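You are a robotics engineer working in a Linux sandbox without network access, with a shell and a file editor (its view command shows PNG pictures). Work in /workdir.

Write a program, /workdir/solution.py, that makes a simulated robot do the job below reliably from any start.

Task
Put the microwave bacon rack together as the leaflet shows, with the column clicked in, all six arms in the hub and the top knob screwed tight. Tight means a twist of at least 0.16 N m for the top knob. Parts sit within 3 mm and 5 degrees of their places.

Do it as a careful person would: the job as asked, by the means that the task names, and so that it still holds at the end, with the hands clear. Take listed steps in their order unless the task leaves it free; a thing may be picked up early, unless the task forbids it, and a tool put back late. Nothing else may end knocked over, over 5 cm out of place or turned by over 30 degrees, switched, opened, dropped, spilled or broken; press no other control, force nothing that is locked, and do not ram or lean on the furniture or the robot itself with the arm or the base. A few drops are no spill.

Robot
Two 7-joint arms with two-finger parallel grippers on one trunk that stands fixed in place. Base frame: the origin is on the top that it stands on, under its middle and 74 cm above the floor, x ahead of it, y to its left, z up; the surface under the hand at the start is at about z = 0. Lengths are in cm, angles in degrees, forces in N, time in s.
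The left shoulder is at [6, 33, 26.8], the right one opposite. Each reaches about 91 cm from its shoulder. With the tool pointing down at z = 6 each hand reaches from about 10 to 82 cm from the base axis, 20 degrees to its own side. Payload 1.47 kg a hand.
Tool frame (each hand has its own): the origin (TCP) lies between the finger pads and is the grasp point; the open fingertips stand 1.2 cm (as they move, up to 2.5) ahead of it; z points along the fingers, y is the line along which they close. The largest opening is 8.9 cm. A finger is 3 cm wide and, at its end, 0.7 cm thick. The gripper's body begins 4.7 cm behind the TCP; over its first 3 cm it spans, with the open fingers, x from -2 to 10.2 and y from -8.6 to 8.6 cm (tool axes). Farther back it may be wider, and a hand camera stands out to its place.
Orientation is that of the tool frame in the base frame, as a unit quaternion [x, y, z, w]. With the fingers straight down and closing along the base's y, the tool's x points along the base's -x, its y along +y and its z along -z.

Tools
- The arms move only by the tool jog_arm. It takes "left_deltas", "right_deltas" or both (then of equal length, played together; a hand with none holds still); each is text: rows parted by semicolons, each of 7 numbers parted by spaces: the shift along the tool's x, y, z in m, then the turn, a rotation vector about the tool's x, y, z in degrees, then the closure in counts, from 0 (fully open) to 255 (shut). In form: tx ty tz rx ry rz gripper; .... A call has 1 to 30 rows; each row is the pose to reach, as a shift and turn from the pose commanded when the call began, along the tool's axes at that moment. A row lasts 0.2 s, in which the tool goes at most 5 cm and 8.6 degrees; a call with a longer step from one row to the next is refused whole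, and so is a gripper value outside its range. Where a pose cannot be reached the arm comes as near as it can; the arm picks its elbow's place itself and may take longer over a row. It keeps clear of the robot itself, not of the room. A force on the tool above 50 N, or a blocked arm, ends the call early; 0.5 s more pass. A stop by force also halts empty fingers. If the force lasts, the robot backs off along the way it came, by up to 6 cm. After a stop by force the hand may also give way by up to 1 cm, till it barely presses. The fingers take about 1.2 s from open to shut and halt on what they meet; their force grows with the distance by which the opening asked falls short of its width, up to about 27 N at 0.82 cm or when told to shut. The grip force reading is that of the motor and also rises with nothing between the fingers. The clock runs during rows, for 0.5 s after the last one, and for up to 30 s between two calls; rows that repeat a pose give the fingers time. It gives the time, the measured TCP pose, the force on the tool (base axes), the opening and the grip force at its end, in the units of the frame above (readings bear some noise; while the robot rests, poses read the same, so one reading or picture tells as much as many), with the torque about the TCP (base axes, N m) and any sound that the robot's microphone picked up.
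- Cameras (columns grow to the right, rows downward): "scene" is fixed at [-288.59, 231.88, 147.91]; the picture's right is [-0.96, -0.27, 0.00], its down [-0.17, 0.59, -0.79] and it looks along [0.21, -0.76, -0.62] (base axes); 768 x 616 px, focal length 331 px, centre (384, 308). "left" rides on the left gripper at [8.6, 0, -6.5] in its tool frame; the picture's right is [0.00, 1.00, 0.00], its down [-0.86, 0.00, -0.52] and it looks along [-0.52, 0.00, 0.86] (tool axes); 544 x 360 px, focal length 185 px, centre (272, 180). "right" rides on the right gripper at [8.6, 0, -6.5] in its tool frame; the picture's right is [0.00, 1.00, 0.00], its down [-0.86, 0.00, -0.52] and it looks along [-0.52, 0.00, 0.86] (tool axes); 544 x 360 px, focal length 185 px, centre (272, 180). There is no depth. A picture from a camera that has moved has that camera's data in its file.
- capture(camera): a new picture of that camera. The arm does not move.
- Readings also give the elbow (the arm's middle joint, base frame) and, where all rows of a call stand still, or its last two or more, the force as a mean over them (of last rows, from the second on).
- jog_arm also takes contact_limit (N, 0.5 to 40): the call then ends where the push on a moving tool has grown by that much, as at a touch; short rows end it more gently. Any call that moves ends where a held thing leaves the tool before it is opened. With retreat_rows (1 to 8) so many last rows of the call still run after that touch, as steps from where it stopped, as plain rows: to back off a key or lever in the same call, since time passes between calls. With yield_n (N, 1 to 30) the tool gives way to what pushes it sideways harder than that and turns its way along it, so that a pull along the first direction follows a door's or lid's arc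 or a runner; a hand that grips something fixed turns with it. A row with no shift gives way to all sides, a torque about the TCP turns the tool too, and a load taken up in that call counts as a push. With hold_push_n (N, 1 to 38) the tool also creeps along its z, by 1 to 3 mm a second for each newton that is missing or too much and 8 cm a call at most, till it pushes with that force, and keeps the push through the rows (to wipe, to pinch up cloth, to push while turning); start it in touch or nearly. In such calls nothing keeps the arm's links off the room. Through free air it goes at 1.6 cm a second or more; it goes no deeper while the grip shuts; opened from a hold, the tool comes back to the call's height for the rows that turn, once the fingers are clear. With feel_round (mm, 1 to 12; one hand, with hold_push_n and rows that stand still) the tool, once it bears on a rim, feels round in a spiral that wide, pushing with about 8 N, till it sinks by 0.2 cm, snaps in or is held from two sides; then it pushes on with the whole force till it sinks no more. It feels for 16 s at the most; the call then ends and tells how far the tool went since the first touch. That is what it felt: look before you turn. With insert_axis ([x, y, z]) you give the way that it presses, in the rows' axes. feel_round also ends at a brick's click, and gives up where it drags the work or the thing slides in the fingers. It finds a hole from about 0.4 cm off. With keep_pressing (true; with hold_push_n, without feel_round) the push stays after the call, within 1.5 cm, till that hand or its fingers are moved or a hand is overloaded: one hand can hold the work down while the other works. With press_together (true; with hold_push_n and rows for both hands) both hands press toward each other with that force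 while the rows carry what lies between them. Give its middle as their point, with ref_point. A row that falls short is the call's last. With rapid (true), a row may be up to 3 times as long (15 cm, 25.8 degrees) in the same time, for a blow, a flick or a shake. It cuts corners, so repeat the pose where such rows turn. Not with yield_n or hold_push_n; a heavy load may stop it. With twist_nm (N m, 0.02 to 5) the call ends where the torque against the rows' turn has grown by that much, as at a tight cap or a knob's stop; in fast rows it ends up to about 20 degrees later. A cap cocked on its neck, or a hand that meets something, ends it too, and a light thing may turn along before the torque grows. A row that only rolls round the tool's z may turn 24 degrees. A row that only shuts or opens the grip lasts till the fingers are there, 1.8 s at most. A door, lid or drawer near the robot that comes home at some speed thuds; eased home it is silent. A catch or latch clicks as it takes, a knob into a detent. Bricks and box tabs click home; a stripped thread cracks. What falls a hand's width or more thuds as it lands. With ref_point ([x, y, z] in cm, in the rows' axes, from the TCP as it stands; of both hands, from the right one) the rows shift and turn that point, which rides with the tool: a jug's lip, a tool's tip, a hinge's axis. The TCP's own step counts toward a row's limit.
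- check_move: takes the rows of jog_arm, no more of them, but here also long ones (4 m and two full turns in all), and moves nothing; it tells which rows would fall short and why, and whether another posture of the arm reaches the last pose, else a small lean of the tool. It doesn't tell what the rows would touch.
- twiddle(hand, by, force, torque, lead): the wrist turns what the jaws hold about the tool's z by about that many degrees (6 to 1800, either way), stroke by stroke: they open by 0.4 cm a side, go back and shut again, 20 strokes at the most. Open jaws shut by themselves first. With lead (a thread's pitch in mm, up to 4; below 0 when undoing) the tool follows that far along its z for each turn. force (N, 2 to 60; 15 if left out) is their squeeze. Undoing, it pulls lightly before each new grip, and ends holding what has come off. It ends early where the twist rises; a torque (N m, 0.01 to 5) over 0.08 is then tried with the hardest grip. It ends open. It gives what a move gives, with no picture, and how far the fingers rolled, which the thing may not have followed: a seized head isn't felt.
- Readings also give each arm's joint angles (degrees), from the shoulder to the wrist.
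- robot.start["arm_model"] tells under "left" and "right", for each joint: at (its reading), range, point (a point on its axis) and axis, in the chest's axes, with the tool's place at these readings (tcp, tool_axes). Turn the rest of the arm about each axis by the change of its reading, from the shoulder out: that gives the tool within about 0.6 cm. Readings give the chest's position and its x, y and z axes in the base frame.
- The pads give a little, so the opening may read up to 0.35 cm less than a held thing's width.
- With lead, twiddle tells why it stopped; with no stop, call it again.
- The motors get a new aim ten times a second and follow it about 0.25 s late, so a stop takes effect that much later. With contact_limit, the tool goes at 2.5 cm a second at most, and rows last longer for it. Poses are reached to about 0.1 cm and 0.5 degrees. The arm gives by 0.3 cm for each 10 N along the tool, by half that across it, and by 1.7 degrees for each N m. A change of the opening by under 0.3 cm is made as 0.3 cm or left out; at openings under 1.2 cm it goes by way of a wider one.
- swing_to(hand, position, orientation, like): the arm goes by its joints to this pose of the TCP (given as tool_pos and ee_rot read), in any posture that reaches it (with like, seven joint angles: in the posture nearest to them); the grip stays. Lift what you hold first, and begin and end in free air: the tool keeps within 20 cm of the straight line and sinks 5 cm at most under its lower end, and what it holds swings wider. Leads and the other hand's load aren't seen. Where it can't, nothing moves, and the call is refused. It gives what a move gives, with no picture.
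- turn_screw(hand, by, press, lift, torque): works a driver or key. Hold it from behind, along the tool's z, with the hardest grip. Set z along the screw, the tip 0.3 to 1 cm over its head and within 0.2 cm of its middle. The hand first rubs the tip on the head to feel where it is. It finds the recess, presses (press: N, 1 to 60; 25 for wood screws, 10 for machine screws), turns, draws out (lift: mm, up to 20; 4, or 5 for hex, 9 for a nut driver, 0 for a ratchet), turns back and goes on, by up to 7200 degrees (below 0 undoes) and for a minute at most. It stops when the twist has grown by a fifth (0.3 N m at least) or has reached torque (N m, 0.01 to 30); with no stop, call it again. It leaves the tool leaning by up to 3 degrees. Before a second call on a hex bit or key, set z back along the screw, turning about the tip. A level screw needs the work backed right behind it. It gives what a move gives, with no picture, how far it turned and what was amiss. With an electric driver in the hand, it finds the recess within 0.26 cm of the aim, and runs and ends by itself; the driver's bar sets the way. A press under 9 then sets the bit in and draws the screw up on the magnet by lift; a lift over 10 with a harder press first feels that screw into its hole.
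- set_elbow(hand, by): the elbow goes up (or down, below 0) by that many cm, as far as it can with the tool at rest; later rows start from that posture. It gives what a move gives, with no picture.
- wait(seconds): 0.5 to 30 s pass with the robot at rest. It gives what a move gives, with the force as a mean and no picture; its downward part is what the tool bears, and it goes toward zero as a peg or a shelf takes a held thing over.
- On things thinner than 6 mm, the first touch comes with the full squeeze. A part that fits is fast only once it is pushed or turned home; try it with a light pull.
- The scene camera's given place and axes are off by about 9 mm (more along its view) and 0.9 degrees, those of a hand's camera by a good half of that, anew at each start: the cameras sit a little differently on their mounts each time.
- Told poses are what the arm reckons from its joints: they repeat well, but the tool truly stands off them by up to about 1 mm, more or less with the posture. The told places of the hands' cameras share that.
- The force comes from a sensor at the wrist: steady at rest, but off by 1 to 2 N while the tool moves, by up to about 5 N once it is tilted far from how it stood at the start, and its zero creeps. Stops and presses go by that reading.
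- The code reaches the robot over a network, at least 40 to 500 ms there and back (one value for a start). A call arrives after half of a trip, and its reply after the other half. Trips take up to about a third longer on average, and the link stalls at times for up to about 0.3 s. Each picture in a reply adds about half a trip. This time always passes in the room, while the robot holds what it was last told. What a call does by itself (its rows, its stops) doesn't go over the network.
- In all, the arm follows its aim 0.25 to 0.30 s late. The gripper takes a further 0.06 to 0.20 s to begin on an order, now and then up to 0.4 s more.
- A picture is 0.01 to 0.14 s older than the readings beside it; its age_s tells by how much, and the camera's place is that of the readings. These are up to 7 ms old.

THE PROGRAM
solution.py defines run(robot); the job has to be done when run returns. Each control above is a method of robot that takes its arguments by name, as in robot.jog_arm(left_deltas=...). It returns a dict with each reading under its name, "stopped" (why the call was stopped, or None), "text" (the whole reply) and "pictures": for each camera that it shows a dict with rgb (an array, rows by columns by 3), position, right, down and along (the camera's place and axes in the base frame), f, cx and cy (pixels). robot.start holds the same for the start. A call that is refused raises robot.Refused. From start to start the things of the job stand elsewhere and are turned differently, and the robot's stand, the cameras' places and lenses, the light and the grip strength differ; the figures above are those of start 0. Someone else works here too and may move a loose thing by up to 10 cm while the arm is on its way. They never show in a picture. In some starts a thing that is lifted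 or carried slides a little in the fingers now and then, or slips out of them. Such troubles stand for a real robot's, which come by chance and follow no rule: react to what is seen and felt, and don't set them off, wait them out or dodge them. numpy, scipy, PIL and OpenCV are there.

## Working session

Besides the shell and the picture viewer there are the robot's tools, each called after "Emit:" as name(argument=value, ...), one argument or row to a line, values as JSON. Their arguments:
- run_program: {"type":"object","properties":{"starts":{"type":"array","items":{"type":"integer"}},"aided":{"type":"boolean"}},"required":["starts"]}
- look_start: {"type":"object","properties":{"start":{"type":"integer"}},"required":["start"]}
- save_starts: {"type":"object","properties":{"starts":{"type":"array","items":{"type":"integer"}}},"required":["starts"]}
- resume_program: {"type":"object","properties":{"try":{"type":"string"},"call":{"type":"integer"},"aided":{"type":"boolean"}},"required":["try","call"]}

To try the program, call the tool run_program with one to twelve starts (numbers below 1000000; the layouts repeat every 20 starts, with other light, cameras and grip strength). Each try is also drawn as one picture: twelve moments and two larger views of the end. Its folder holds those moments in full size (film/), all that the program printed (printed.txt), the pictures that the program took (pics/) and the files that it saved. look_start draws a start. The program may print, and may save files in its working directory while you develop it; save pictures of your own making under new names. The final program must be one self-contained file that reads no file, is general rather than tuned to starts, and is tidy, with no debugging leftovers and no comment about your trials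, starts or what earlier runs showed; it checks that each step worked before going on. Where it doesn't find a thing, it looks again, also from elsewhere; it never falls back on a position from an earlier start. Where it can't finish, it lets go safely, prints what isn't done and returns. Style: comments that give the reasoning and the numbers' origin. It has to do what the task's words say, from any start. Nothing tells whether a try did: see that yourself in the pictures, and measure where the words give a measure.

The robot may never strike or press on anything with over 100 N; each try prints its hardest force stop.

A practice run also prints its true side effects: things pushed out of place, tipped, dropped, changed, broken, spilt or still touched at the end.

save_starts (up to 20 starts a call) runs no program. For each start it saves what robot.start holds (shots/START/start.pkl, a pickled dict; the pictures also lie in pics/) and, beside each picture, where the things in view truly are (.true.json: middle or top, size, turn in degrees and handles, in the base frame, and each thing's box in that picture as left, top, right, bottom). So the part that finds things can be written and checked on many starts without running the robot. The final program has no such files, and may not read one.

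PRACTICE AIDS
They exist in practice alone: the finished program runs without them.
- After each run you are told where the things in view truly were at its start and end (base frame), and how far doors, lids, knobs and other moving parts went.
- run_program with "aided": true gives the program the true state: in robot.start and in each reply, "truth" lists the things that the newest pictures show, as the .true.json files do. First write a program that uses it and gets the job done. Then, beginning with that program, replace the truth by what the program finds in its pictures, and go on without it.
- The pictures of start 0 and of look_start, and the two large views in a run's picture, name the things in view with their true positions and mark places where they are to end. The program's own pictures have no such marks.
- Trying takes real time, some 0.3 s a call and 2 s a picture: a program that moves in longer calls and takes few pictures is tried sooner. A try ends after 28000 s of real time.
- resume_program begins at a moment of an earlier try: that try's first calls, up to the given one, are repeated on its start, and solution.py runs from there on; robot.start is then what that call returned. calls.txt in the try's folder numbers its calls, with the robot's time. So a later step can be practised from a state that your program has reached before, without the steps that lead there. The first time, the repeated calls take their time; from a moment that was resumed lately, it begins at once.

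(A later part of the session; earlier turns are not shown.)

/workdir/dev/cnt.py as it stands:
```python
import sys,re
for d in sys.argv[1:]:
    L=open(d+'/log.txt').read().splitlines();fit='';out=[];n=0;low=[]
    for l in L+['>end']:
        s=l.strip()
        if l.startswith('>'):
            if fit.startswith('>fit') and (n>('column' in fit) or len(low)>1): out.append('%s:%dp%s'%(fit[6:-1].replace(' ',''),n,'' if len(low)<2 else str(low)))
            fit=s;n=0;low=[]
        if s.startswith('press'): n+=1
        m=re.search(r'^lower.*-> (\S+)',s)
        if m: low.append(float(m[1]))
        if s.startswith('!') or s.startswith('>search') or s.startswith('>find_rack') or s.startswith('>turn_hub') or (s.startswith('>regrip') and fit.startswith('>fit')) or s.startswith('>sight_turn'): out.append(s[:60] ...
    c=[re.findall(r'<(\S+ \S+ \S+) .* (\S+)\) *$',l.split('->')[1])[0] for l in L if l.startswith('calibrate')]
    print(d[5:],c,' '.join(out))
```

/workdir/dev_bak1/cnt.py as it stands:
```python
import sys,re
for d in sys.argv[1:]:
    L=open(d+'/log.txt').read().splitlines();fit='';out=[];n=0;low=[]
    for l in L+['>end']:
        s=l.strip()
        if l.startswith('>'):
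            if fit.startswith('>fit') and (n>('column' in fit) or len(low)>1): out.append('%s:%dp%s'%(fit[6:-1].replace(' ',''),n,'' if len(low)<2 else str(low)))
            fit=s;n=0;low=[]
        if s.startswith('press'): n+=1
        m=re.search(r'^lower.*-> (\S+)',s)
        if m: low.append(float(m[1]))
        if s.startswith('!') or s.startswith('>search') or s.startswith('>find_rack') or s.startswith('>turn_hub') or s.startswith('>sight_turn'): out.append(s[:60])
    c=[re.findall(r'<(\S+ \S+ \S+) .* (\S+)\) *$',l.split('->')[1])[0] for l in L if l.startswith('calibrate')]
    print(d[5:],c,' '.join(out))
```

Emit:
run_program(
  starts=[69,70,71,72,73,74,75,76,77,81,83,85],
  aided=true,
)

```text
start 69: the program ran to its end; ended at 761 s after 486 calls; force stops 0; side effects: none; picture: runs/031_start69/film.png
truly, at the start (base frame, cm): drip dish middle [28.2, 19.2, 1.5], turned 0.0 degrees; round grate middle [30.3, 51.9, 1.6], turned -91.0 degrees; rack hub middle [24.5, 38.0, 2.2], turned -91.0 degrees; rack arm middle [38.2, -20.9, 2.1], turned -94.0 degrees; rack arm middle [34.2, -20.7, 2.1], turned -94.0 degrees; rack arm middle [30.2, -20.4, 2.1], turned -94.0 degrees; rack arm middle [26.2, -20.2, 2.1], turned -94.0 degrees; splatter shield middle [29.1, -6.0, 2.5], turned -94.0 degrees; rack column middle [34.9, 37.1, 10.4], turned -91.0 degrees; bacon rack leaflet middle [55.3, 22.1, 13.3], turned -86.0 degrees; second bacon rack tray middle [28.8, -10.6, 1.0], turned -94.0 degrees; first bacon rack tray middle [26.6, 46.8, 1.3], turned -91.0 degrees
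truly, at the end (base frame, cm): drip dish middle [28.2, 19.2, 1.5], turned 0.0 degrees; round grate middle [28.2, 19.2, 2.0], turned -150.0 degrees; rack hub middle [28.2, 19.1, 15.8], turned -120.0 degrees; rack arm middle [33.1, 19.2, 16.0], turned 0.0 degrees; rack arm middle [23.3, 19.1, 16.0], turned -180.0 degrees; rack arm middle [30.7, 23.4, 16.0], turned 60.0 degrees; splatter shield middle [29.1, -6.0, 2.5], turned -94.0 degrees; rack column middle [28.2, 19.2, 10.8], turned -119.0 degrees; top knob middle [17.4, 45.0, 1.8], turned -91.0 degrees; first bacon rack tray middle [26.6, 46.8, 1.3], turned -91.0 degrees; green napkin middle [22.1, 75.7, 1.7], its own corners [[30.2, 81.9, 0.1], [24.6, 71.8, 0.1], [22.8, 61.1, 0.0], [11.0, 83.9, 0.1]], 40% lying open
Stopped: the arm keeps getting away or does not go home. Not done: arm 4, arm 5, arm 6, centring the hub, the shield, the knob, tightening the knob.
VERDICT gra 0.00/0.0/t0 col 0.00/0.0/t0 hub 0.10/0.0/t0 shi 25.22/-15.1/t0 kno 27.97/-19.3/t0 | 3 arms off 0.10 tilt 3 | hub yaw [0.0]

start 70: the program ran to its end; ended at 685 s after 470 calls; force stops 0; side effects: none; picture: runs/031_start70/film.png
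truly, at the start (base frame, cm): drip dish middle [23.6, 21.2, 1.5], turned -8.0 degrees; round grate middle [31.1, 53.7, 1.7], turned -90.0 degrees; rack hub middle [25.5, 39.7, 2.2], turned -90.0 degrees; rack arm middle [36.5, -20.5, 2.1], turned -96.0 degrees; rack arm middle [32.5, -20.0, 2.1], turned -96.0 degrees; rack arm middle [28.6, -19.6, 2.1], turned -96.0 degrees; rack arm middle [24.6, -19.2, 2.1], turned -96.0 degrees; splatter shield middle [28.1, -5.2, 2.5], turned -96.0 degrees; rack column middle [36.0, 39.0, 10.4], turned -90.0 degrees; bacon rack leaflet middle [54.6, 20.8, 13.3], turned -91.0 degrees; second bacon rack tray middle [27.6, -9.8, 1.0], turned -96.0 degrees; first bacon rack tray middle [27.5, 48.5, 1.3], turned -90.0 degrees
truly, at the end (base frame, cm): drip dish middle [23.7, 21.2, 1.5], turned -8.0 degrees; round grate middle [23.6, 21.3, 2.0], turned -159.0 degrees; rack hub middle [23.7, 21.2, 15.8], turned -129.0 degrees; rack arm middle [28.5, 20.4, 16.0], turned -9.0 degrees; rack arm middle [18.8, 22.0, 16.0], turned 171.0 degrees; rack arm middle [21.9, 25.8, 16.0], turned 111.0 degrees; rack arm middle [20.6, 17.4, 16.0], turned -129.0 degrees; rack arm middle [26.8, 25.1, 16.0], turned 51.0 degrees; rack arm middle [25.5, 16.6, 16.0], turned -69.0 degrees; splatter shield middle [23.7, 21.3, 17.6], turned -70.0 degrees; rack column middle [23.7, 21.2, 10.8], turned -127.0 degrees; top knob middle [23.7, 21.2, 21.1], turned 165.0 degrees; bacon rack leaflet middle [54.6, 20.8, 13.3], turned -91.0 degrees; first bacon rack tray middle [27.4, 48.5, 1.3], turned -90.0 degrees; second bacon rack tray middle [27.6, -9.8, 1.0], turned -96.0 degrees
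The rack is together and the knob is tight.
VERDICT gra 0.14/0.0/t0 col 0.00/0.0/t0 hub 0.00/0.0/t0 shi 0.10/0.0/t0 kno 0.00/0.0/t0 | 6 arms off 0.13 tilt 3 | hub yaw [-1.0]

start 71: the program ran to its end; ended at 903 s after 502 calls; force stops 0; side effects: none; picture: runs/031_start71/film.png
truly, at the start (base frame, cm): drip dish middle [23.6, 18.5, 1.5], turned -104.0 degrees; round grate middle [31.3, 53.3, 1.6], turned -90.0 degrees; rack hub middle [25.6, 39.3, 2.2], turned -90.0 degrees; rack arm middle [37.0, -23.9, 2.1], turned -92.0 degrees; rack arm middle [33.0, -23.8, 2.1], turned -92.0 degrees; rack arm middle [29.0, -23.7, 2.1], turned -92.0 degrees; rack arm middle [25.0, -23.5, 2.1], turned -92.0 degrees; splatter shield middle [27.5, -9.3, 2.5], turned -92.0 degrees; rack column middle [36.1, 38.5, 10.4], turned -90.0 degrees; bacon rack leaflet middle [54.6, 23.7, 13.3], turned -89.0 degrees; second bacon rack tray middle [27.4, -13.9, 1.0], turned -92.0 degrees
truly, at the end (base frame, cm): drip dish middle [23.7, 18.5, 1.5], turned -104.0 degrees; round grate middle [23.7, 18.5, 2.0], turned -162.0 degrees; rack hub middle [23.7, 18.5, 15.8], turned -164.0 degrees; rack arm middle [19.0, 17.1, 16.0], turned -164.0 degrees; rack arm middle [28.4, 19.9, 16.0], turned 16.0 degrees; rack arm middle [27.3, 15.1, 16.0], turned -44.0 degrees; rack arm middle [24.8, 23.3, 16.0], turned 76.0 degrees; rack arm middle [20.1, 21.9, 16.0], turned 136.0 degrees; rack arm middle [22.5, 13.7, 16.0], turned -104.0 degrees; splatter shield middle [23.7, 18.5, 17.6], turned -68.0 degrees; rack column middle [23.7, 18.5, 10.8], turned -104.0 degrees; top knob middle [23.7, 18.5, 21.1], turned 157.0 degrees; bacon rack leaflet middle [54.6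, 23.7, 13.3], turned -89.0 degrees; first bacon rack tray middle [27.6, 48.1, 1.3], turned -90.0 degrees; second bacon rack tray middle [27.4, -13.9, 1.0], turned -92.0 degrees
The rack is together and the knob is tight.
VERDICT gra 0.00/0.0/t0 col 0.00/0.0/t0 hub 0.00/0.0/t0 shi 0.00/0.0/t0 kno 0.00/0.0/t0 | 6 arms off 0.10 tilt 3 | hub yaw [0.0]

start 72: the program ran to its end; ended at 789 s after 490 calls; force stops 0; side effects: none; picture: runs/031_start72/film.png
truly, at the start (base frame, cm): drip dish middle [23.8, 18.9, 1.5], turned 162.0 degrees; round grate middle [29.9, 53.1, 1.6], turned -87.0 degrees; rack hub middle [25.1, 38.8, 2.2], turned -87.0 degrees; rack arm middle [37.5, -19.7, 2.1], turned -80.0 degrees; rack arm middle [33.6, -20.4, 2.1], turned -80.0 degrees; rack arm middle [29.6, -21.1, 2.1], turned -80.0 degrees; rack arm middle [25.7, -21.8, 2.1], turned -80.0 degrees; rack arm middle [21.8, -22.4, 2.1], turned -80.0 degrees; splatter shield middle [25.2, -7.3, 2.5], turned -80.0 degrees; rack column middle [35.7, 38.7, 10.4], turned -87.0 degrees; bacon rack leaflet middle [53.8, 21.3, 13.3], turned -91.0 degrees; second bacon rack tray middle [26.0, -11.9, 1.0], turned -80.0 degrees
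truly, at the end (base frame, cm): drip dish middle [23.9, 18.8, 1.5], turned 162.0 degrees; round grate middle [24.0, 18.8, 2.0], turned -168.0 degrees; rack hub middle [24.0, 18.8, 15.8], turned -138.0 degrees; rack arm middle [28.6, 17.2, 16.0], turned -18.0 degrees; rack arm middle [19.3, 20.3, 16.0], turned 162.0 degrees; rack arm middle [24.9, 14.0, 16.0], turned -78.0 degrees; rack arm middle [27.7, 22.1, 16.0], turned 42.0 degrees; rack arm middle [20.3, 15.5, 16.0], turned -138.0 degrees; rack arm middle [23.0, 23.6, 16.0], turned 102.0 degrees; splatter shield middle [24.0, 18.8, 17.6], turned -54.0 degrees; rack column middle [23.9, 18.8, 10.8], turned -138.0 degrees; top knob middle [23.9, 18.8, 21.1], turned 170.0 degrees; bacon rack leaflet middle [53.8, 21.3, 13.3], turned -91.0 degrees; first bacon rack tray middle [26.6, 47.7, 1.3], turned -87.0 degrees; second bacon rack tray middle [26.0, -11.9, 1.0], turned -80.0 degrees
The rack is together and the knob is tight.
VERDICT gra 0.10/0.0/t0 col 0.00/0.0/t0 hub 0.10/0.0/t0 shi 0.10/0.0/t0 kno 0.00/0.0/t0 | 6 arms off 0.16 tilt 3 | hub yaw [0.0]

start 73: the program ran to its end; ended at 189 s after 135 calls; force stops 0; side effects: none; picture: runs/031_start73/film.png
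truly, at the start (base frame, cm): drip dish middle [37.6, 19.6, 1.5], turned -87.0 degrees; round grate middle [35.8, 52.6, 1.6], turned -92.0 degrees; rack hub middle [29.8, 38.7, 2.2], turned -92.0 degrees; rack arm middle [42.0, -20.7, 2.1], turned -91.0 degrees; rack arm middle [38.0, -20.6, 2.1], turned -91.0 degrees; rack arm middle [34.0, -20.6, 2.1], turned -91.0 degrees; rack arm middle [30.0, -20.5, 2.1], turned -91.0 degrees; rack arm middle [26.0, -20.5, 2.1], turned -91.0 degrees; rack arm middle [22.0, -20.4, 2.1], turned -91.0 degrees; splatter shield middle [32.2, -6.2, 2.5], turned -91.0 degrees; rack column middle [40.3, 37.7, 10.4], turned -92.0 degrees; top knob middle [22.8, 45.7, 1.8], turned -92.0 degrees; second bacon rack tray middle [32.1, -10.8, 1.0], turned -91.0 degrees; bacon rack leaflet middle [60.8, 20.0, 13.3], turned -87.0 degrees
truly, at the end (base frame, cm): drip dish middle [37.6, 19.6, 1.5], turned -87.0 degrees; round grate middle [37.6, 19.6, 2.0], turned -152.0 degrees; rack hub middle [29.8, 38.7, 2.2], turned -92.0 degrees; rack arm middle [42.0, -20.7, 2.1], turned -91.0 degrees; rack arm middle [38.0, -20.6, 2.1], turned -91.0 degrees; rack arm middle [34.0, -20.6, 2.1], turned -91.0 degrees; rack arm middle [30.0, -20.5, 2.1], turned -91.0 degrees; rack arm middle [26.0, -20.5, 2.1], turned -91.0 degrees; rack arm middle [22.0, -20.4, 2.1], turned -91.0 degrees; splatter shield middle [32.2, -6.2, 2.5], turned -91.0 degrees; rack column middle [38.7, 28.2, 4.1], turned 166.0 degrees; top knob middle [22.8, 45.7, 1.8], turned -92.0 degrees; second bacon rack tray middle [32.1, -10.8, 1.0], turned -91.0 degrees
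Stopped: no column is to be seen standing on the table. Not done: the column, the hub, arm 1, arm 2, arm 3, arm 4, arm 5, arm 6, centring the hub, the shield, the knob, tightening the knob.
VERDICT gra 0.00/0.0/t0 col 8.67/-6.7/t90 hub 20.63/-13.6/t0 shi 26.36/-15.1/t0 kno 30.00/-19.3/t0 | 6 arms off 40.95 tilt 0 | hub yaw [-5.0]

start 74: the program ran to its end; ended at 729 s after 473 calls; force stops 0; side effects: none; picture: runs/031_start74/film.png
truly, at the start (base frame, cm): drip dish middle [29.6, 19.3, 1.5], turned 159.0 degrees; round grate middle [35.8, 53.3, 1.6], turned -88.0 degrees; rack hub middle [30.6, 39.1, 2.2], turned -88.0 degrees; rack arm middle [44.2, -21.6, 2.1], turned -88.0 degrees; rack arm middle [40.2, -21.8, 2.1], turned -88.0 degrees; rack arm middle [36.2, -21.9, 2.1], turned -88.0 degrees; rack arm middle [32.2, -22.1, 2.1], turned -88.0 degrees; rack arm middle [28.2, -22.2, 2.1], turned -88.0 degrees; splatter shield middle [33.6, -7.7, 2.5], turned -88.0 degrees; rack column middle [41.2, 38.7, 10.4], turned -88.0 degrees; bacon rack leaflet middle [58.7, 26.3, 13.3], turned -85.0 degrees; second bacon rack tray middle [33.8, -12.3, 1.0], turned -88.0 degrees; first bacon rack tray middle [32.4, 48.0, 1.3], turned -88.0 degrees
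truly, at the end (base frame, cm): drip dish middle [29.7, 19.3, 1.5], turned 159.0 degrees; round grate middle [29.6, 19.2, 2.0], turned -140.0 degrees; rack hub middle [29.7, 19.3, 15.8], turned -142.0 degrees; rack arm middle [30.4, 14.4, 16.0], turned -82.0 degrees; rack arm middle [25.8, 16.3, 16.0], turned -142.0 degrees; rack arm middle [25.2, 21.2, 16.0], turned 158.0 degrees; rack arm middle [33.7, 22.3, 16.0], turned 38.0 degrees; rack arm middle [34.3, 17.4, 16.0], turned -22.0 degrees; rack arm middle [29.1, 24.2, 16.0], turned 98.0 degrees; splatter shield middle [29.7, 19.3, 17.6], turned -62.0 degrees; rack column middle [29.7, 19.3, 10.8], turned -142.0 degrees; top knob middle [29.7, 19.3, 21.1], turned -180.0 degrees; bacon rack leaflet middle [58.7, 26.3, 13.3], turned -85.0 degrees; first bacon rack tray middle [32.4, 48.0, 1.3], turned -88.0 degrees; second bacon rack tray middle [33.8, -12.3, 1.0], turned -88.0 degrees
The rack is together and the knob is tight.
VERDICT gra 0.14/0.0/t0 col 0.00/0.0/t0 hub 0.00/0.0/t0 shi 0.00/0.0/t0 kno 0.00/0.0/t0 | 6 arms off 0.21 tilt 3 | hub yaw [-1.0]

start 75: the program ran to its end; ended at 738 s after 474 calls; force stops 0; side effects: none; picture: runs/031_start75/film.png
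truly, at the start (base frame, cm): drip dish middle [29.0, 9.5, 1.5], turned -84.0 degrees; round grate middle [36.1, 43.7, 1.7], turned -90.0 degrees; rack hub middle [30.5, 29.7, 2.2], turned -90.0 degrees; rack arm middle [43.0, -27.3, 2.1], turned -80.0 degrees; rack arm middle [39.0, -28.0, 2.1], turned -80.0 degrees; rack arm middle [35.1, -28.7, 2.1], turned -80.0 degrees; rack arm middle [31.1, -29.4, 2.1], turned -80.0 degrees; splatter shield middle [30.6, -14.9, 2.5], turned -80.0 degrees; rack column middle [41.0, 29.0, 10.4], turned -90.0 degrees; bacon rack leaflet middle [61.4, 12.9, 13.3], turned -89.0 degrees; second bacon rack tray middle [31.4, -19.5, 1.0], turned -80.0 degrees
truly, at the end (base frame, cm): drip dish middle [29.0, 9.4, 1.5], turned -84.0 degrees; round grate middle [29.1, 9.3, 2.0], turned -143.0 degrees; rack hub middle [29.0, 9.4, 15.8], turned -144.0 degrees; rack arm middle [33.0, 12.2, 16.0], turned 36.0 degrees; rack arm middle [24.5, 11.4, 16.0], turned 156.0 degrees; rack arm middle [28.5, 14.3, 16.0], turned 96.0 degrees; rack arm middle [29.5, 4.5, 16.0], turned -84.0 degrees; rack arm middle [33.5, 7.3, 16.0], turned -24.0 degrees; rack arm middle [25.1, 6.5, 16.0], turned -144.0 degrees; splatter shield middle [29.0, 9.3, 17.6], turned -63.0 degrees; rack column middle [29.0, 9.4, 10.8], turned -144.0 degrees; top knob middle [29.0, 9.4, 21.1], turned -174.0 degrees; bacon rack leaflet middle [61.4, 12.9, 13.3], turned -89.0 degrees; first bacon rack tray middle [32.4, 38.5, 1.3], turned -90.0 degrees; second bacon rack tray middle [31.4, -19.5, 1.0], turned -80.0 degrees
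The rack is together and the knob is tight.
VERDICT gra 0.14/0.0/t0 col 0.00/0.0/t0 hub 0.00/0.0/t0 shi 0.10/0.0/t0 kno 0.00/0.0/t0 | 6 arms off 0.11 tilt 3 | hub yaw [0.0]

start 76: the program ran to its end; ended at 749 s after 485 calls; force stops 0; side effects: none; picture: runs/031_start76/film.png
truly, at the start (base frame, cm): drip dish middle [26.8, 25.0, 1.5], turned 157.0 degrees; round grate middle [36.1, 58.7, 1.7], turned -90.0 degrees; rack hub middle [30.5, 44.7, 2.2], turned -90.0 degrees; rack arm middle [41.9, -14.2, 2.1], turned -85.0 degrees; rack arm middle [37.9, -14.5, 2.1], turned -85.0 degrees; rack arm middle [33.9, -14.8, 2.1], turned -85.0 degrees; rack arm middle [30.0, -15.2, 2.1], turned -85.0 degrees; rack arm middle [26.0, -15.5, 2.1], turned -85.0 degrees; rack arm middle [22.0, -15.9, 2.1], turned -85.0 degrees; splatter shield middle [30.7, -0.8, 2.5], turned -85.0 degrees; rack column middle [41.0, 44.0, 10.4], turned -90.0 degrees; top knob middle [23.3, 51.5, 1.8], turned -90.0 degrees; second bacon rack tray middle [31.1, -5.3, 1.0], turned -85.0 degrees; bacon rack leaflet middle [58.8, 29.5, 13.3], turned -96.0 degrees
truly, at the end (base frame, cm): drip dish middle [26.9, 25.0, 1.5], turned 157.0 degrees; round grate middle [27.0, 24.9, 2.0], turned -143.0 degrees; rack hub middle [26.9, 25.0, 15.8], turned -144.0 degrees; rack arm middle [26.4, 29.9, 16.0], turned 96.0 degrees; rack arm middle [31.4, 23.0, 16.0], turned -24.0 degrees; rack arm middle [30.9, 27.9, 16.0], turned 36.0 degrees; rack arm middle [27.5, 20.1, 16.0], turned -84.0 degrees; rack arm middle [22.9, 22.1, 16.0], turned -144.0 degrees; rack arm middle [22.4, 27.0, 16.0], turned 156.0 degrees; splatter shield middle [26.9, 25.0, 17.6], turned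 -53.0 degrees; rack column middle [26.9, 25.0, 10.8], turned -83.0 degrees; top knob middle [26.9, 25.0, 21.1], turned 177.0 degrees; bacon rack leaflet middle [58.8, 29.5, 13.3], turned -96.0 degrees; first bacon rack tray middle [32.4, 53.5, 1.3], turned -90.0 degrees; second bacon rack tray middle [31.1, -5.3, 1.0], turned -85.0 degrees
The rack is together and the knob is tight.
VERDICT gra 0.14/0.0/t0 col 0.00/0.0/t0 hub 0.00/0.0/t0 shi 0.00/0.0/t0 kno 0.00/0.0/t0 | 6 arms off 0.10 tilt 3 | hub yaw [-1.0]

start 77: the program ran to its end; ended at 821 s after 478 calls; force stops 0; side effects: none; picture: runs/031_start77/film.png
truly, at the start (base frame, cm): drip dish middle [22.8, 13.5, 1.5], turned 78.0 degrees; round grate middle [30.1, 47.8, 1.6], turned -86.0 degrees; rack hub middle [25.5, 33.4, 2.2], turned -86.0 degrees; rack arm middle [37.2, -25.4, 2.1], turned -84.0 degrees; rack arm middle [33.3, -25.8, 2.1], turned -84.0 degrees; rack arm middle [29.3, -26.3, 2.1], turned -84.0 degrees; rack arm middle [25.3, -26.7, 2.1], turned -84.0 degrees; splatter shield middle [25.8, -12.2, 2.5], turned -84.0 degrees; rack column middle [36.1, 33.5, 10.4], turned -86.0 degrees; bacon rack leaflet middle [56.1, 14.9, 13.3], turned -93.0 degrees; second bacon rack tray middle [26.3, -16.8, 1.0], turned -84.0 degrees
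truly, at the end (base frame, cm): drip dish middle [22.9, 13.5, 1.5], turned 78.0 degrees; round grate middle [22.9, 13.5, 2.0], turned -162.0 degrees; rack hub middle [22.9, 13.5, 15.8], turned -162.0 degrees; rack arm middle [27.6, 15.0, 16.0], turned 18.0 degrees; rack arm middle [26.6, 10.2, 16.0], turned -42.0 degrees; rack arm middle [21.9, 8.7, 16.0], turned -102.0 degrees; rack arm middle [24.0, 18.3, 16.0], turned 78.0 degrees; rack arm middle [18.2, 12.0, 16.0], turned -162.0 degrees; rack arm middle [19.2, 16.8, 16.0], turned 138.0 degrees; splatter shield middle [22.9, 13.5, 17.6], turned -60.0 degrees; top knob middle [22.9, 13.5, 21.1], turned 173.0 degrees; bacon rack leaflet middle [56.1, 14.9, 13.3], turned -93.0 degrees; first bacon rack tray middle [26.9, 42.3, 1.3], turned -86.0 degrees; second bacon rack tray middle [26.3, -16.8, 1.0], turned -84.0 degrees
The rack is together and the knob is tight.
VERDICT gra 0.00/0.0/t0 col 0.00/0.0/t0 hub 0.00/0.0/t0 shi 0.00/0.0/t0 kno 0.00/0.0/t0 | 6 arms off 0.08 tilt 3 | hub yaw [0.0]

start 81: the program ran to its end; ended at 831 s after 499 calls; force stops 0; side effects: none; picture: runs/031_start81/film.png
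truly, at the start (base frame, cm): drip dish middle [33.2, 19.9, 1.5], turned -81.0 degrees; round grate middle [31.1, 53.7, 1.7], turned -90.0 degrees; rack arm middle [36.7, -18.5, 2.1], turned -81.0 degrees; rack arm middle [32.7, -19.2, 2.1], turned -81.0 degrees; rack arm middle [28.8, -19.8, 2.1], turned -81.0 degrees; rack arm middle [24.8, -20.5, 2.1], turned -81.0 degrees; splatter shield middle [24.5, -6.0, 2.5], turned -81.0 degrees; rack column middle [36.0, 39.0, 10.4], turned -90.0 degrees; bacon rack leaflet middle [56.4, 31.5, 13.3], turned -90.0 degrees; second bacon rack tray middle [25.3, -10.6, 1.0], turned -81.0 degrees; first bacon rack tray middle [27.5, 48.5, 1.3], turned -90.0 degrees
truly, at the end (base frame, cm): drip dish middle [33.3, 19.8, 1.5], turned -81.0 degrees; round grate middle [33.2, 19.9, 2.0], turned -171.0 degrees; rack hub middle [33.3, 19.8, 15.8], turned -141.0 degrees; rack arm middle [37.9, 18.0, 16.0], turned -21.0 degrees; rack arm middle [29.4, 16.7, 16.0], turned -141.0 degrees; rack arm middle [28.7, 21.6, 16.0], turned 159.0 degrees; rack arm middle [32.5, 24.7, 16.0], turned 99.0 degrees; rack arm middle [37.1, 22.9, 16.0], turned 39.0 degrees; rack arm middle [34.0, 14.9, 16.0], turned -81.0 degrees; splatter shield middle [33.3, 19.8, 17.6], turned -42.0 degrees; rack column middle [33.3, 19.8, 10.8], turned -141.0 degrees; top knob middle [33.3, 19.8, 21.1], turned 171.0 degrees; bacon rack leaflet middle [56.4, 31.5, 13.3], turned -90.0 degrees; first bacon rack tray middle [27.4, 48.5, 1.3], turned -90.0 degrees; second bacon rack tray middle [25.3, -10.6, 1.0], turned -81.0 degrees
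The rack is together and the knob is tight.
VERDICT gra 0.14/0.0/t0 col 0.00/0.0/t0 hub 0.00/0.0/t0 shi 0.00/0.0/t0 kno 0.00/0.0/t0 | 6 arms off 0.09 tilt 3 | hub yaw [0.0]

start 83: the program ran to its end; ended at 731 s after 497 calls; force stops 0; side effects: none; picture: runs/031_start83/film.png
truly, at the start (base frame, cm): drip dish middle [31.5, 20.4, 1.5], turned -82.0 degrees; round grate middle [30.5, 53.4, 1.6], turned -91.0 degrees; rack hub middle [24.7, 39.5, 2.2], turned -91.0 degrees; rack arm middle [38.2, -17.7, 2.1], turned -82.0 degrees; rack arm middle [34.2, -18.3, 2.1], turned -82.0 degrees; rack arm middle [30.3, -18.9, 2.1], turned -82.0 degrees; rack arm middle [26.3, -19.5, 2.1], turned -82.0 degrees; rack arm middle [22.4, -20.1, 2.1], turned -82.0 degrees; rack arm middle [18.4, -20.7, 2.1], turned -82.0 degrees; splatter shield middle [26.2, -5.0, 2.5], turned -82.0 degrees; rack column middle [35.2, 38.7, 10.4], turned -91.0 degrees; bacon rack leaflet middle [54.9, 23.5, 13.3], turned -87.0 degrees; second bacon rack tray middle [26.9, -9.6, 1.0], turned -82.0 degrees
truly, at the end (base frame, cm): drip dish middle [31.6, 20.4, 1.5], turned -82.0 degrees; round grate middle [31.5, 20.4, 2.0], turned -143.0 degrees; rack hub middle [31.6, 20.5, 15.8], turned -143.0 degrees; rack arm middle [36.1, 18.5, 16.0], turned -23.0 degrees; rack arm middle [32.2, 15.6, 16.0], turned -83.0 degrees; rack arm middle [27.1, 22.4, 16.0], turned 157.0 degrees; rack arm middle [35.5, 23.4, 16.0], turned 37.0 degrees; rack arm middle [27.6, 17.5, 16.0], turned -143.0 degrees; rack arm middle [31.0, 25.4, 16.0], turned 97.0 degrees; splatter shield middle [31.6, 20.5, 17.6], turned -46.0 degrees; rack column middle [31.6, 20.4, 10.8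], turned -143.0 degrees; top knob middle [31.6, 20.4, 21.1], turned 164.0 degrees; bacon rack leaflet middle [54.9, 23.5, 13.3], turned -87.0 degrees; first bacon rack tray middle [26.8, 48.3, 1.3], turned -91.0 degrees; second bacon rack tray middle [26.9, -9.6, 1.0], turned -82.0 degrees
The rack is together and the knob is tight.
VERDICT gra 0.10/0.0/t0 col 0.00/0.0/t0 hub 0.10/0.0/t0 shi 0.10/0.0/t0 kno 0.00/0.0/t0 | 6 arms off 0.18 tilt 3 | hub yaw [-1.0]

start 85: the program ran to its end; ended at 727 s after 478 calls; force stops 0; side effects: none; picture: runs/031_start85/film.png
truly, at the start (base frame, cm): drip dish middle [23.9, 24.8, 1.5], turned -76.0 degrees; round grate middle [26.1, 58.7, 1.7], turned -90.0 degrees; rack arm middle [33.6, -13.2, 2.1], turned -85.0 degrees; rack arm middle [29.6, -13.6, 2.1], turned -85.0 degrees; rack arm middle [25.6, -14.0, 2.1], turned -85.0 degrees; splatter shield middle [22.3, 0.1, 2.5], turned -85.0 degrees; rack column middle [31.0, 44.0, 10.4], turned -90.0 degrees; bacon rack leaflet middle [50.3, 24.9, 13.3], turned -91.0 degrees; second bacon rack tray middle [22.7, -4.5, 1.0], turned -85.0 degrees
truly, at the end (base frame, cm): drip dish middle [24.0, 24.8, 1.5], turned -76.0 degrees; round grate middle [23.9, 24.8, 2.0], turned -167.0 degrees; rack hub middle [24.0, 24.8, 15.8], turned -137.0 degrees; rack arm middle [22.9, 29.6, 16.0], turned 103.0 degrees; rack arm middle [19.3, 26.2, 16.0], turned 163.0 degrees; rack arm middle [20.4, 21.4, 16.0], turned -137.0 degrees; rack arm middle [28.7, 23.4, 16.0], turned -17.0 degrees; rack arm middle [27.6, 28.2, 16.0], turned 43.0 degrees; rack arm middle [25.1, 20.0, 16.0], turned -77.0 degrees; splatter shield middle [24.0, 24.8, 17.6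], turned -49.0 degrees; rack column middle [24.0, 24.8, 10.8], turned 163.0 degrees; top knob middle [24.0, 24.8, 21.1], turned 152.0 degrees; bacon rack leaflet middle [50.3, 24.9, 13.3], turned -91.0 degrees; first bacon rack tray middle [22.5, 53.5, 1.3], turned -90.0 degrees; second bacon rack tray middle [22.7, -4.5, 1.0], turned -85.0 degrees
The rack is together and the knob is tight.
VERDICT gra 0.10/0.0/t0 col 0.00/0.0/t0 hub 0.00/0.0/t0 shi 0.00/0.0/t0 kno 0.00/0.0/t0 | 6 arms off 0.10 tilt 3 | hub yaw [-1.0]
```

```bash
cd /workdir && python dev/cnt.py runs/031_start* | cut -c1-400
```

```text
031_start69 [('0.01 -0.35 -0.83', '0.71')] hub:1p arm3:1p !take Lost('the arm is no longer at [ 37.8 -23.9]') >search (arm (<37.84 -23.92 0.45 y-93.6 t0.0>)) !take Lost('the arm is no longer at [48.  11.5]') >search (arm (<37.84 -23.92 0.45 y-93.6 t0.0> <48.02 11.49 0 !take Lost('the arm is no longer at [13.5 48.9]') >search (arm (<37.84 -23.92 0.45 y-93.6 t0.0> <48.02 11.49 0 !take Lost('the arm 
031_start70 [('0.05 -0.66 1.48', '0.85')] hub:1p >turn_hub (<18.72 22.19 14.26 y169.6 t3.0>)
031_start71 [('0.53 0.36 -0.41', '0.72')] !line_up Lost('the grate has left the fingers') >search (grate ()) column:2p
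031_start72 [('-0.39 0.26 0.52', '0.87')] hub:1p arm0:1p >turn_hub (<19.23 20.55 14.26 y159.6 t3.0>)
031_start73 [('-0.30 -0.20 0.05', '0.77')] !line_up Lost('the column has left the fingers') >search (column ()) !search Trouble('no column is to be seen standing on the tab !fit Trouble('no column is to be seen standing on the table'
031_start74 [('0.26 0.14 -0.77', '0.82')] arm2:1p >turn_hub (<25.01 21.05 14.26 y159.3 t3.0>)
031_start75 [('-0.22 0.21 -0.03', '0.80')] >turn_hub (<24.45 11.41 14.26 y156.7 t3.0>)
031_start76 [('-0.27 -0.44 0.64', '0.81')] arm0:1p >turn_hub (<22.20 26.78 14.26 y157.9 t3.0>)
031_start77 [('-0.51 -0.51 1.31', '0.78')] arm1:1p arm4:3p[1.62, 1.62, 0.06] arm5:1p
031_start81 [('0.31 0.37 1.06', '0.93')] hub:1p >turn_hub (<28.69 21.64 14.26 y158.2 t3.0>)
031_start83 [('-0.11 -0.14 0.00', '0.83')] hub:1p >turn_hub (<26.99 22.40 14.26 y156.7 t3.0>)
031_start85 [('0.10 -0.44 -0.14', '0.53')] >turn_hub (<19.13 26.10 14.26 y165.2 t3.0>)
```

```bash
cd /workdir; wc -l dev/f_*.py solution.py; cat dev/mk.sh; cat dev/f_head.py
```

```text
   166 dev/f_arm.py
    34 dev/f_fault.py
   288 dev/f_head.py
   533 dev/f_job.py
    82 dev/f_log.py
   278 dev/f_vision.py
  1347 solution.py
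  2728 total
cd /workdir; cat dev/f_head.py dev/f_vision.py dev/f_arm.py dev/f_job.py > dev/final.py
if [ "$1" = final ]; then cp dev/final.py solution.py; else cat dev/final.py dev/f_log.py > solution.py; fi
if [ "$1" = fault ]; then cat dev/f_fault.py >> solution.py; fi
python -c "exec(open('/workdir/solution.py').read())" && wc -l solution.py
"""Puts the microwave bacon rack together with the left hand and its camera.

The leaflet's order is: grate, column (clicked in), hub, six arms, shield, top knob (screwed tight).
Each part is found by its colour and then measured by fitting its outline to the picture's edges.
Just before a part goes in, one picture shows both it and its seat; that takes out the arm's own
error (1 to 2 mm between postures) and any slide in the fingers.

Lengths are in cm, angles in degrees, forces in N. A frame is a 4 x 4 matrix.
"""
import math
from contextlib import suppress
from dataclasses import dataclass
from functools import partial

import cv2
import numpy as np
from scipy.spatial.transform import Rotation


class Trouble(Exception):
    """A step did not work; the text says what was seen or felt."""


class Lost(Trouble):
    """A part is not where it was meant to be, so it has to be looked for."""


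# ---------------------------------------------------------------- frames

UP = np.array([0.0, 0.0, 1.0])
inverse = np.linalg.inv


def turn(vector):
    """Rotation matrix of a rotation vector."""
    return cv2.Rodrigues(np.radians(np.asarray(vector, float)))[0]


def turn_vector(matrix):
    return Rotation.from_matrix(matrix).as_rotvec(degrees=True)


def pose(place=(0, 0, 0), rotation=np.eye(3)):
    frame = np.eye(4)
    frame[:3, :3], frame[:3, 3] = rotation, place
    return frame


def upright(yaw=0.0, place=(0, 0, 0)):
    return pose(place, turn(UP * yaw))


def nudge(change, pivot=(0, 0, 0)):
    """A shift (first three numbers) and a turn about the pivot (last three)."""
    return pose(np.add(pivot, change[:3]), turn(change[3:])) @ inverse(pose(pivot))


def shifted(frame, by):
    return pose(frame[:3, 3] + by, frame[:3, :3])


def at_height(frame, z):
    return shifted(frame, UP * (z - frame[2, 3]))


def turned(frame, yaws):
    return [frame @ upright(yaw) for yaw in yaws]


def apply(frame, points):
    return np.asarray(points) @ frame[:3, :3].T + frame[:3, 3]


def apart(one, other):
    """Level distance between two frames."""
    return np.linalg.norm((one - other)[:2, 3])


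def yaw_of(frame):
    return math.degrees(math.atan2(frame[1, 0] - frame[0, 1], frame[0, 0] + frame[1, 1]))


def wrap(angle, period=360.0):
    return (angle + period / 2) % period - period / 2


def hand_down(place, heading, pitch=0.0):
    """Fingers down, leaning forward by the pitch; the camera, behind them, looks along the heading."""
    return pose(place, turn(UP * heading) @ turn([0, -pitch, 0]) @ np.diag([-1.0, 1.0, -1.0]))


def heading_of(tool):
    return math.degrees(math.atan2(-tool[0, 1], tool[1, 1]))


def grid(*ranges):
    return np.stack(np.meshgrid(*ranges, indexing="ij"), -1)


def about(span, step):
    count = round(span / step)
    return np.arange(-count, count + 1) * step


# ---------------------------------------------------------------- outlines

def polygon(radius, corners, start=0.0):
    angles = np.radians(start + np.arange(corners) * 360 / corners)
    return radius * np.c_[np.cos(angles), np.sin(angles)]


def rectangle(x0, x1, y0, y1):
    return np.array([[x0, y0], [x1, y0], [x1, y1], [x0, y1]], float)


def hexagon(across_flats):
    """One flat faces along x."""
    return polygon(across_flats / math.sqrt(3), 6, 30)


def around(outline, count):
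    return [outline @ turn(UP * 360 * k / count)[:2, :2].T for k in range(count)]


class Shape:
    """Upright prisms (outline, bottom, top) and level marks (outline, height), as points on their edges.

    An outline is a convex polygon, counterclockwise, or the radius of a circle about the axis.
    """

    def __init__(self, prisms, marks=(), spacing=0.15):
        self.spacing = spacing
        self.points, self.tangents, self.rounds, self.solids, self.corners = [], [], [], [], []
        for outline, bottom, top in prisms:
            self.add_loop(outline, bottom)
            self.add_loop(outline, top)
            heights = bottom + self.steps(top - bottom) * (top - bottom)
            if np.ndim(outline):
                self.points += [[*corner, z] for corner in outline for z in heights]
                self.tangents += [UP] * (len(outline) * len(heights))
            else:
                self.rounds += [(outline, z) for z in heights]
                outline = polygon(outline, 32)
            self.corners.append([[*corner, z] for corner in outline for z in (bottom, top)])
            sides = (np.roll(outline, -1, 0) - outline)[:, ::-1] * [1, -1]
            sides /= np.linalg.norm(sides, axis=1)[:, None]
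            self.solids.append((np.r_[np.c_[sides, np.zeros(len(sides))], [UP, -UP]],
                                np.r_[(sides * outline).sum(1), top, -bottom]))
        for outline, z in marks:
            self.add_loop(outline, z)
        self.rounds = np.reshape(self.rounds, (-1, 2))

    def steps(self, length):
        count = max(1, round(length / self.spacing))
        return (np.arange(count) + 1) / (count + 1)

    def add_loop(self, outline, z):
        if np.ndim(outline):
            for start, end in zip(outline, np.roll(outline, -1, 0)):
                length = np.linalg.norm(end - start)
                for part in self.steps(length):
                    self.points.append([*(start + (end - start) * part), z])
                    self.tangents.append([*(end - start) / length, 0])
        else:
            for x, y in polygon(1, min(120, round(2 * math.pi * outline / self.spacing))):
                self.points.append([outline * x, outline * y, z])
                self.tangents.append([-y, x, 0])

    def hides(self, points, eye, margin):
        """Which points have a prism, grown by the margin, between them and the eye."""
        hidden = np.zeros(len(points), bool)
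        for normals, offsets in self.solids:
            slope = (eye - points) @ normals.T + 1e-9
            crossing = (offsets + margin - points @ normals.T) / slope
            hidden |= np.where(slope < 0, crossing, 0).max(1) < np.where(slope > 0, crossing, 1).min(1)
        return hidden

    def edges(self, eye):
        """Points and tangents of all edges, with the two lines at which a round wall turns from the eye."""
        radius, z = np.r_[self.rounds, self.rounds].T
        aside = np.arccos(np.minimum(radius / np.linalg.norm(eye[:2]), 1)) * np.repeat([1, -1], len(self.rounds))
        angles = math.atan2(eye[1], eye[0]) + aside
        return (np.r_[self.points, np.c_[radius * np.cos(angles), radius * np.sin(angles), z]],
                np.r_[self.tangents, np.tile(UP, (len(z), 1))])


class Lattice(Shape):
    """A collar with thin rings and spokes round it; as prisms they would be too many."""

    def __init__(self, collar, bore, rings, spokes, half_width, top):
        self.rings, self.pitch, self.half_width, self.top = np.array(rings), 360 / spokes, half_width, top
        marks = [(ring + side * half_width, top) for ring in rings for side in (-1, 1)]
        spoke = rectangle(collar[0], rings[-1] - half_width, -half_width, half_width)
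        super().__init__([collar], [(bore, collar[2])] + marks + [(outline, top) for outline in around(spoke, spokes)], 0.25)

    def hides(self, points, eye, margin):
        depth = self.top + margin - points[:, 2]
        x, y, _ = (points + (eye - points) * (depth / (eye[2] - points[:, 2]))[:, None]).T
        radius, angle = np.hypot(x, y), np.radians(wrap(np.degrees(np.arctan2(y, x)), self.pitch))
        off = np.minimum(np.abs(radius[:, None] - self.rings).min(1), radius * np.abs(angle) + (radius > self.rings[-1]))
        return super().hides(points, eye, margin) | (depth > 0) & (off < self.half_width + margin)


class Group:
    """Shapes that move as one, each with its frame in the group."""

    def __init__(self, members):
        self.members = [(shape, frame, inverse(frame)) for shape, frame in members]

    def hides(self, points, eye, margin):
        return np.any([shape.hides(apply(back, points), apply(back, eye), margin)
                       for shape, _, back in self.members], 0)

    def edges(self, eye):
        points, tangents = [], []
        for shape, frame, back in self.members:
            own_points, own_tangents = shape.edges(apply(back, eye))
            points.append(apply(frame, own_points))
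            tangents.append(own_tangents @ frame[:3, :3].T)
        return np.vstack(points), np.vstack(tangents)


# ---------------------------------------------------------------- the kit

TRAY = 0.45    # height of a tray's floor
PINCH = 1.9    # the pads hold a part this far ahead of the TCP; their tips reach 0.65 farther


@dataclass(frozen=True, eq=False)
class Part:
    """A part's frame lies in the middle of its foot. The sizes are the kit's, measured with the hand camera."""
    name: str
    shape: Shape
    colour: str
    bands: tuple             # (height over the table, radii between which it shows, radii between which it doesn't)
    period: float            # it looks the same after this turn; 0 for a round part
    rest: float = TRAY       # height of its foot as it waits
    half_length: float = 0   # for a long part the radii count from a line this far to each side
    pinch: tuple = ()        # where the pads take it
    width: float = 0         # the opening read with the part in the fingers
    opening: float = 0       # as wide as its neighbours allow
    seat: tuple = (0, 0, 0)  # its place in the rack
    lead: float = 0          # this far over the seat it first meets the rack
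    meets: tuple = ()        # the parts whose outlines show where the seat is


RIM = Shape([], [(9.435, 2.87)])
SOCKET = Shape([], [(hexagon(1.4), 3.07)], 0.1)
DISH = Part("dish", Group([(RIM, pose()), (SOCKET, pose())]), "red", ((2.6, 8.2, 9.2, 10.5, 12),), 60, rest=0)
GRATE = Part(
    "grate", Lattice((2.37, 0.65, 2.38), 1.65, (3.3, 4.4, 5.5, 6.6, 7.7), 12, 0.21, 0.65),
    "grey", ((1.1, 1.5, 7.9, 8.5, 10),), 30,
    pinch=(0, 0, 1.5), width=4.6, opening=6.5, seat=(0, 0, 0.8), lead=2.3, meets=("dish",))
COLUMN = Part(
    "column",
    Shape([(1.1, 2.4, 13.27), (hexagon(1.42), 13.27, 15.05), (0.61, 15.05, 18.6), (0.38, 18.6, 19.83)]),
    "cream", tuple((z, 0, 0.6, 2, 3) for z in range(4, 20, 3)), 60,
    pinch=(0, 0, 13.95), width=1.4, opening=3.2, seat=(0, 0, 0.88), lead=2.2, meets=("dish",))
HUB = Part(
    "hub",
    Shape([(2.79, 0.1, 1.95), (1.4, 1.95, 3.48)],
          [(0.83, 3.48)] + [(pocket, 1.95) for pocket in around(rectangle(1.56, 2.4, -0.51, 0.51), 6)]),
    "red", ((2.0, 0, 2.8, 3.8, 5.5),), 60,
    pinch=(0, 0, 2.85), width=2.75, opening=4.5, seat=(0, 0, 14.05), lead=6.8, meets=("dish", "column"))
ARM = Part(
    "arm",
    Shape([(rectangle(-3.25, 3.26, -0.5, 0.5), 1.65, 3.0),    # bar
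           (rectangle(2.7, 3.26, -0.5, 0.5), 3.0, 3.33),      # lip
           (rectangle(-3.29, -2.5, -0.5, 0.5), 0.12, 2.97)]),  # peg
    "cream", ((3.1, 0, 0.5, 1.3, 2.3),), 360, half_length=2.8,
    pinch=(-1.4, 0, 2.5), width=1.0, opening=2.4, seat=(4.88, 0, 14.43), lead=3.0, meets=("hub", "arm"))
SHIELD = Part(
    "shield", Shape([(2.03, 3.1, 4.2)], [(0.62, 4.2)]),  # its red boss; the dome is clear
    "red", ((4.2, 0, 2.0, 3, 4.5),), 0,
    pinch=(0, 0, 3.55), width=4.0, opening=6.0, seat=(0, 0, 15.5), lead=3.4, meets=("dish", "column", "hub", "arm"))
KNOB = Part(
    "knob", Shape([(1.52, 1.4, 2.8), (0.78, 0, 1.4)]),
    "grey", ((2.6, 0, 1.5, 2.6, 4),), 0,
    pinch=(0, 0, 1.65), width=3.15, opening=5.0, seat=(0, 0, 20.4), lead=0.35, meets=("shield",))

# What crosses an arm's middle line: the thin lines at its five ribs and over its peg, and its ends' edges.
ARM_LINES = np.array([(-1.19 + 0.8 * rib, 0, 3) for rib in range(5)] + [(-3.23, 0, 1.6)])
ARM_ENDS = np.array([(-3.22, 0, 0.12), (-3.22, 0, 3), (2.76, 0, 3), (2.7, 0, 3.33), (3.27, 0, 3.33)])
DROOP = nudge([0.03, 0, -0.02, 0, 3, 0], (-2.9, 0, 0.8))  # the play of its peg lets a seated arm hang by 3 degrees
THREAD = 0.7   # the knob sinks this far from the thread's tip to the shield ...
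LEAD = 0.125   # ... by this much in each turn
```

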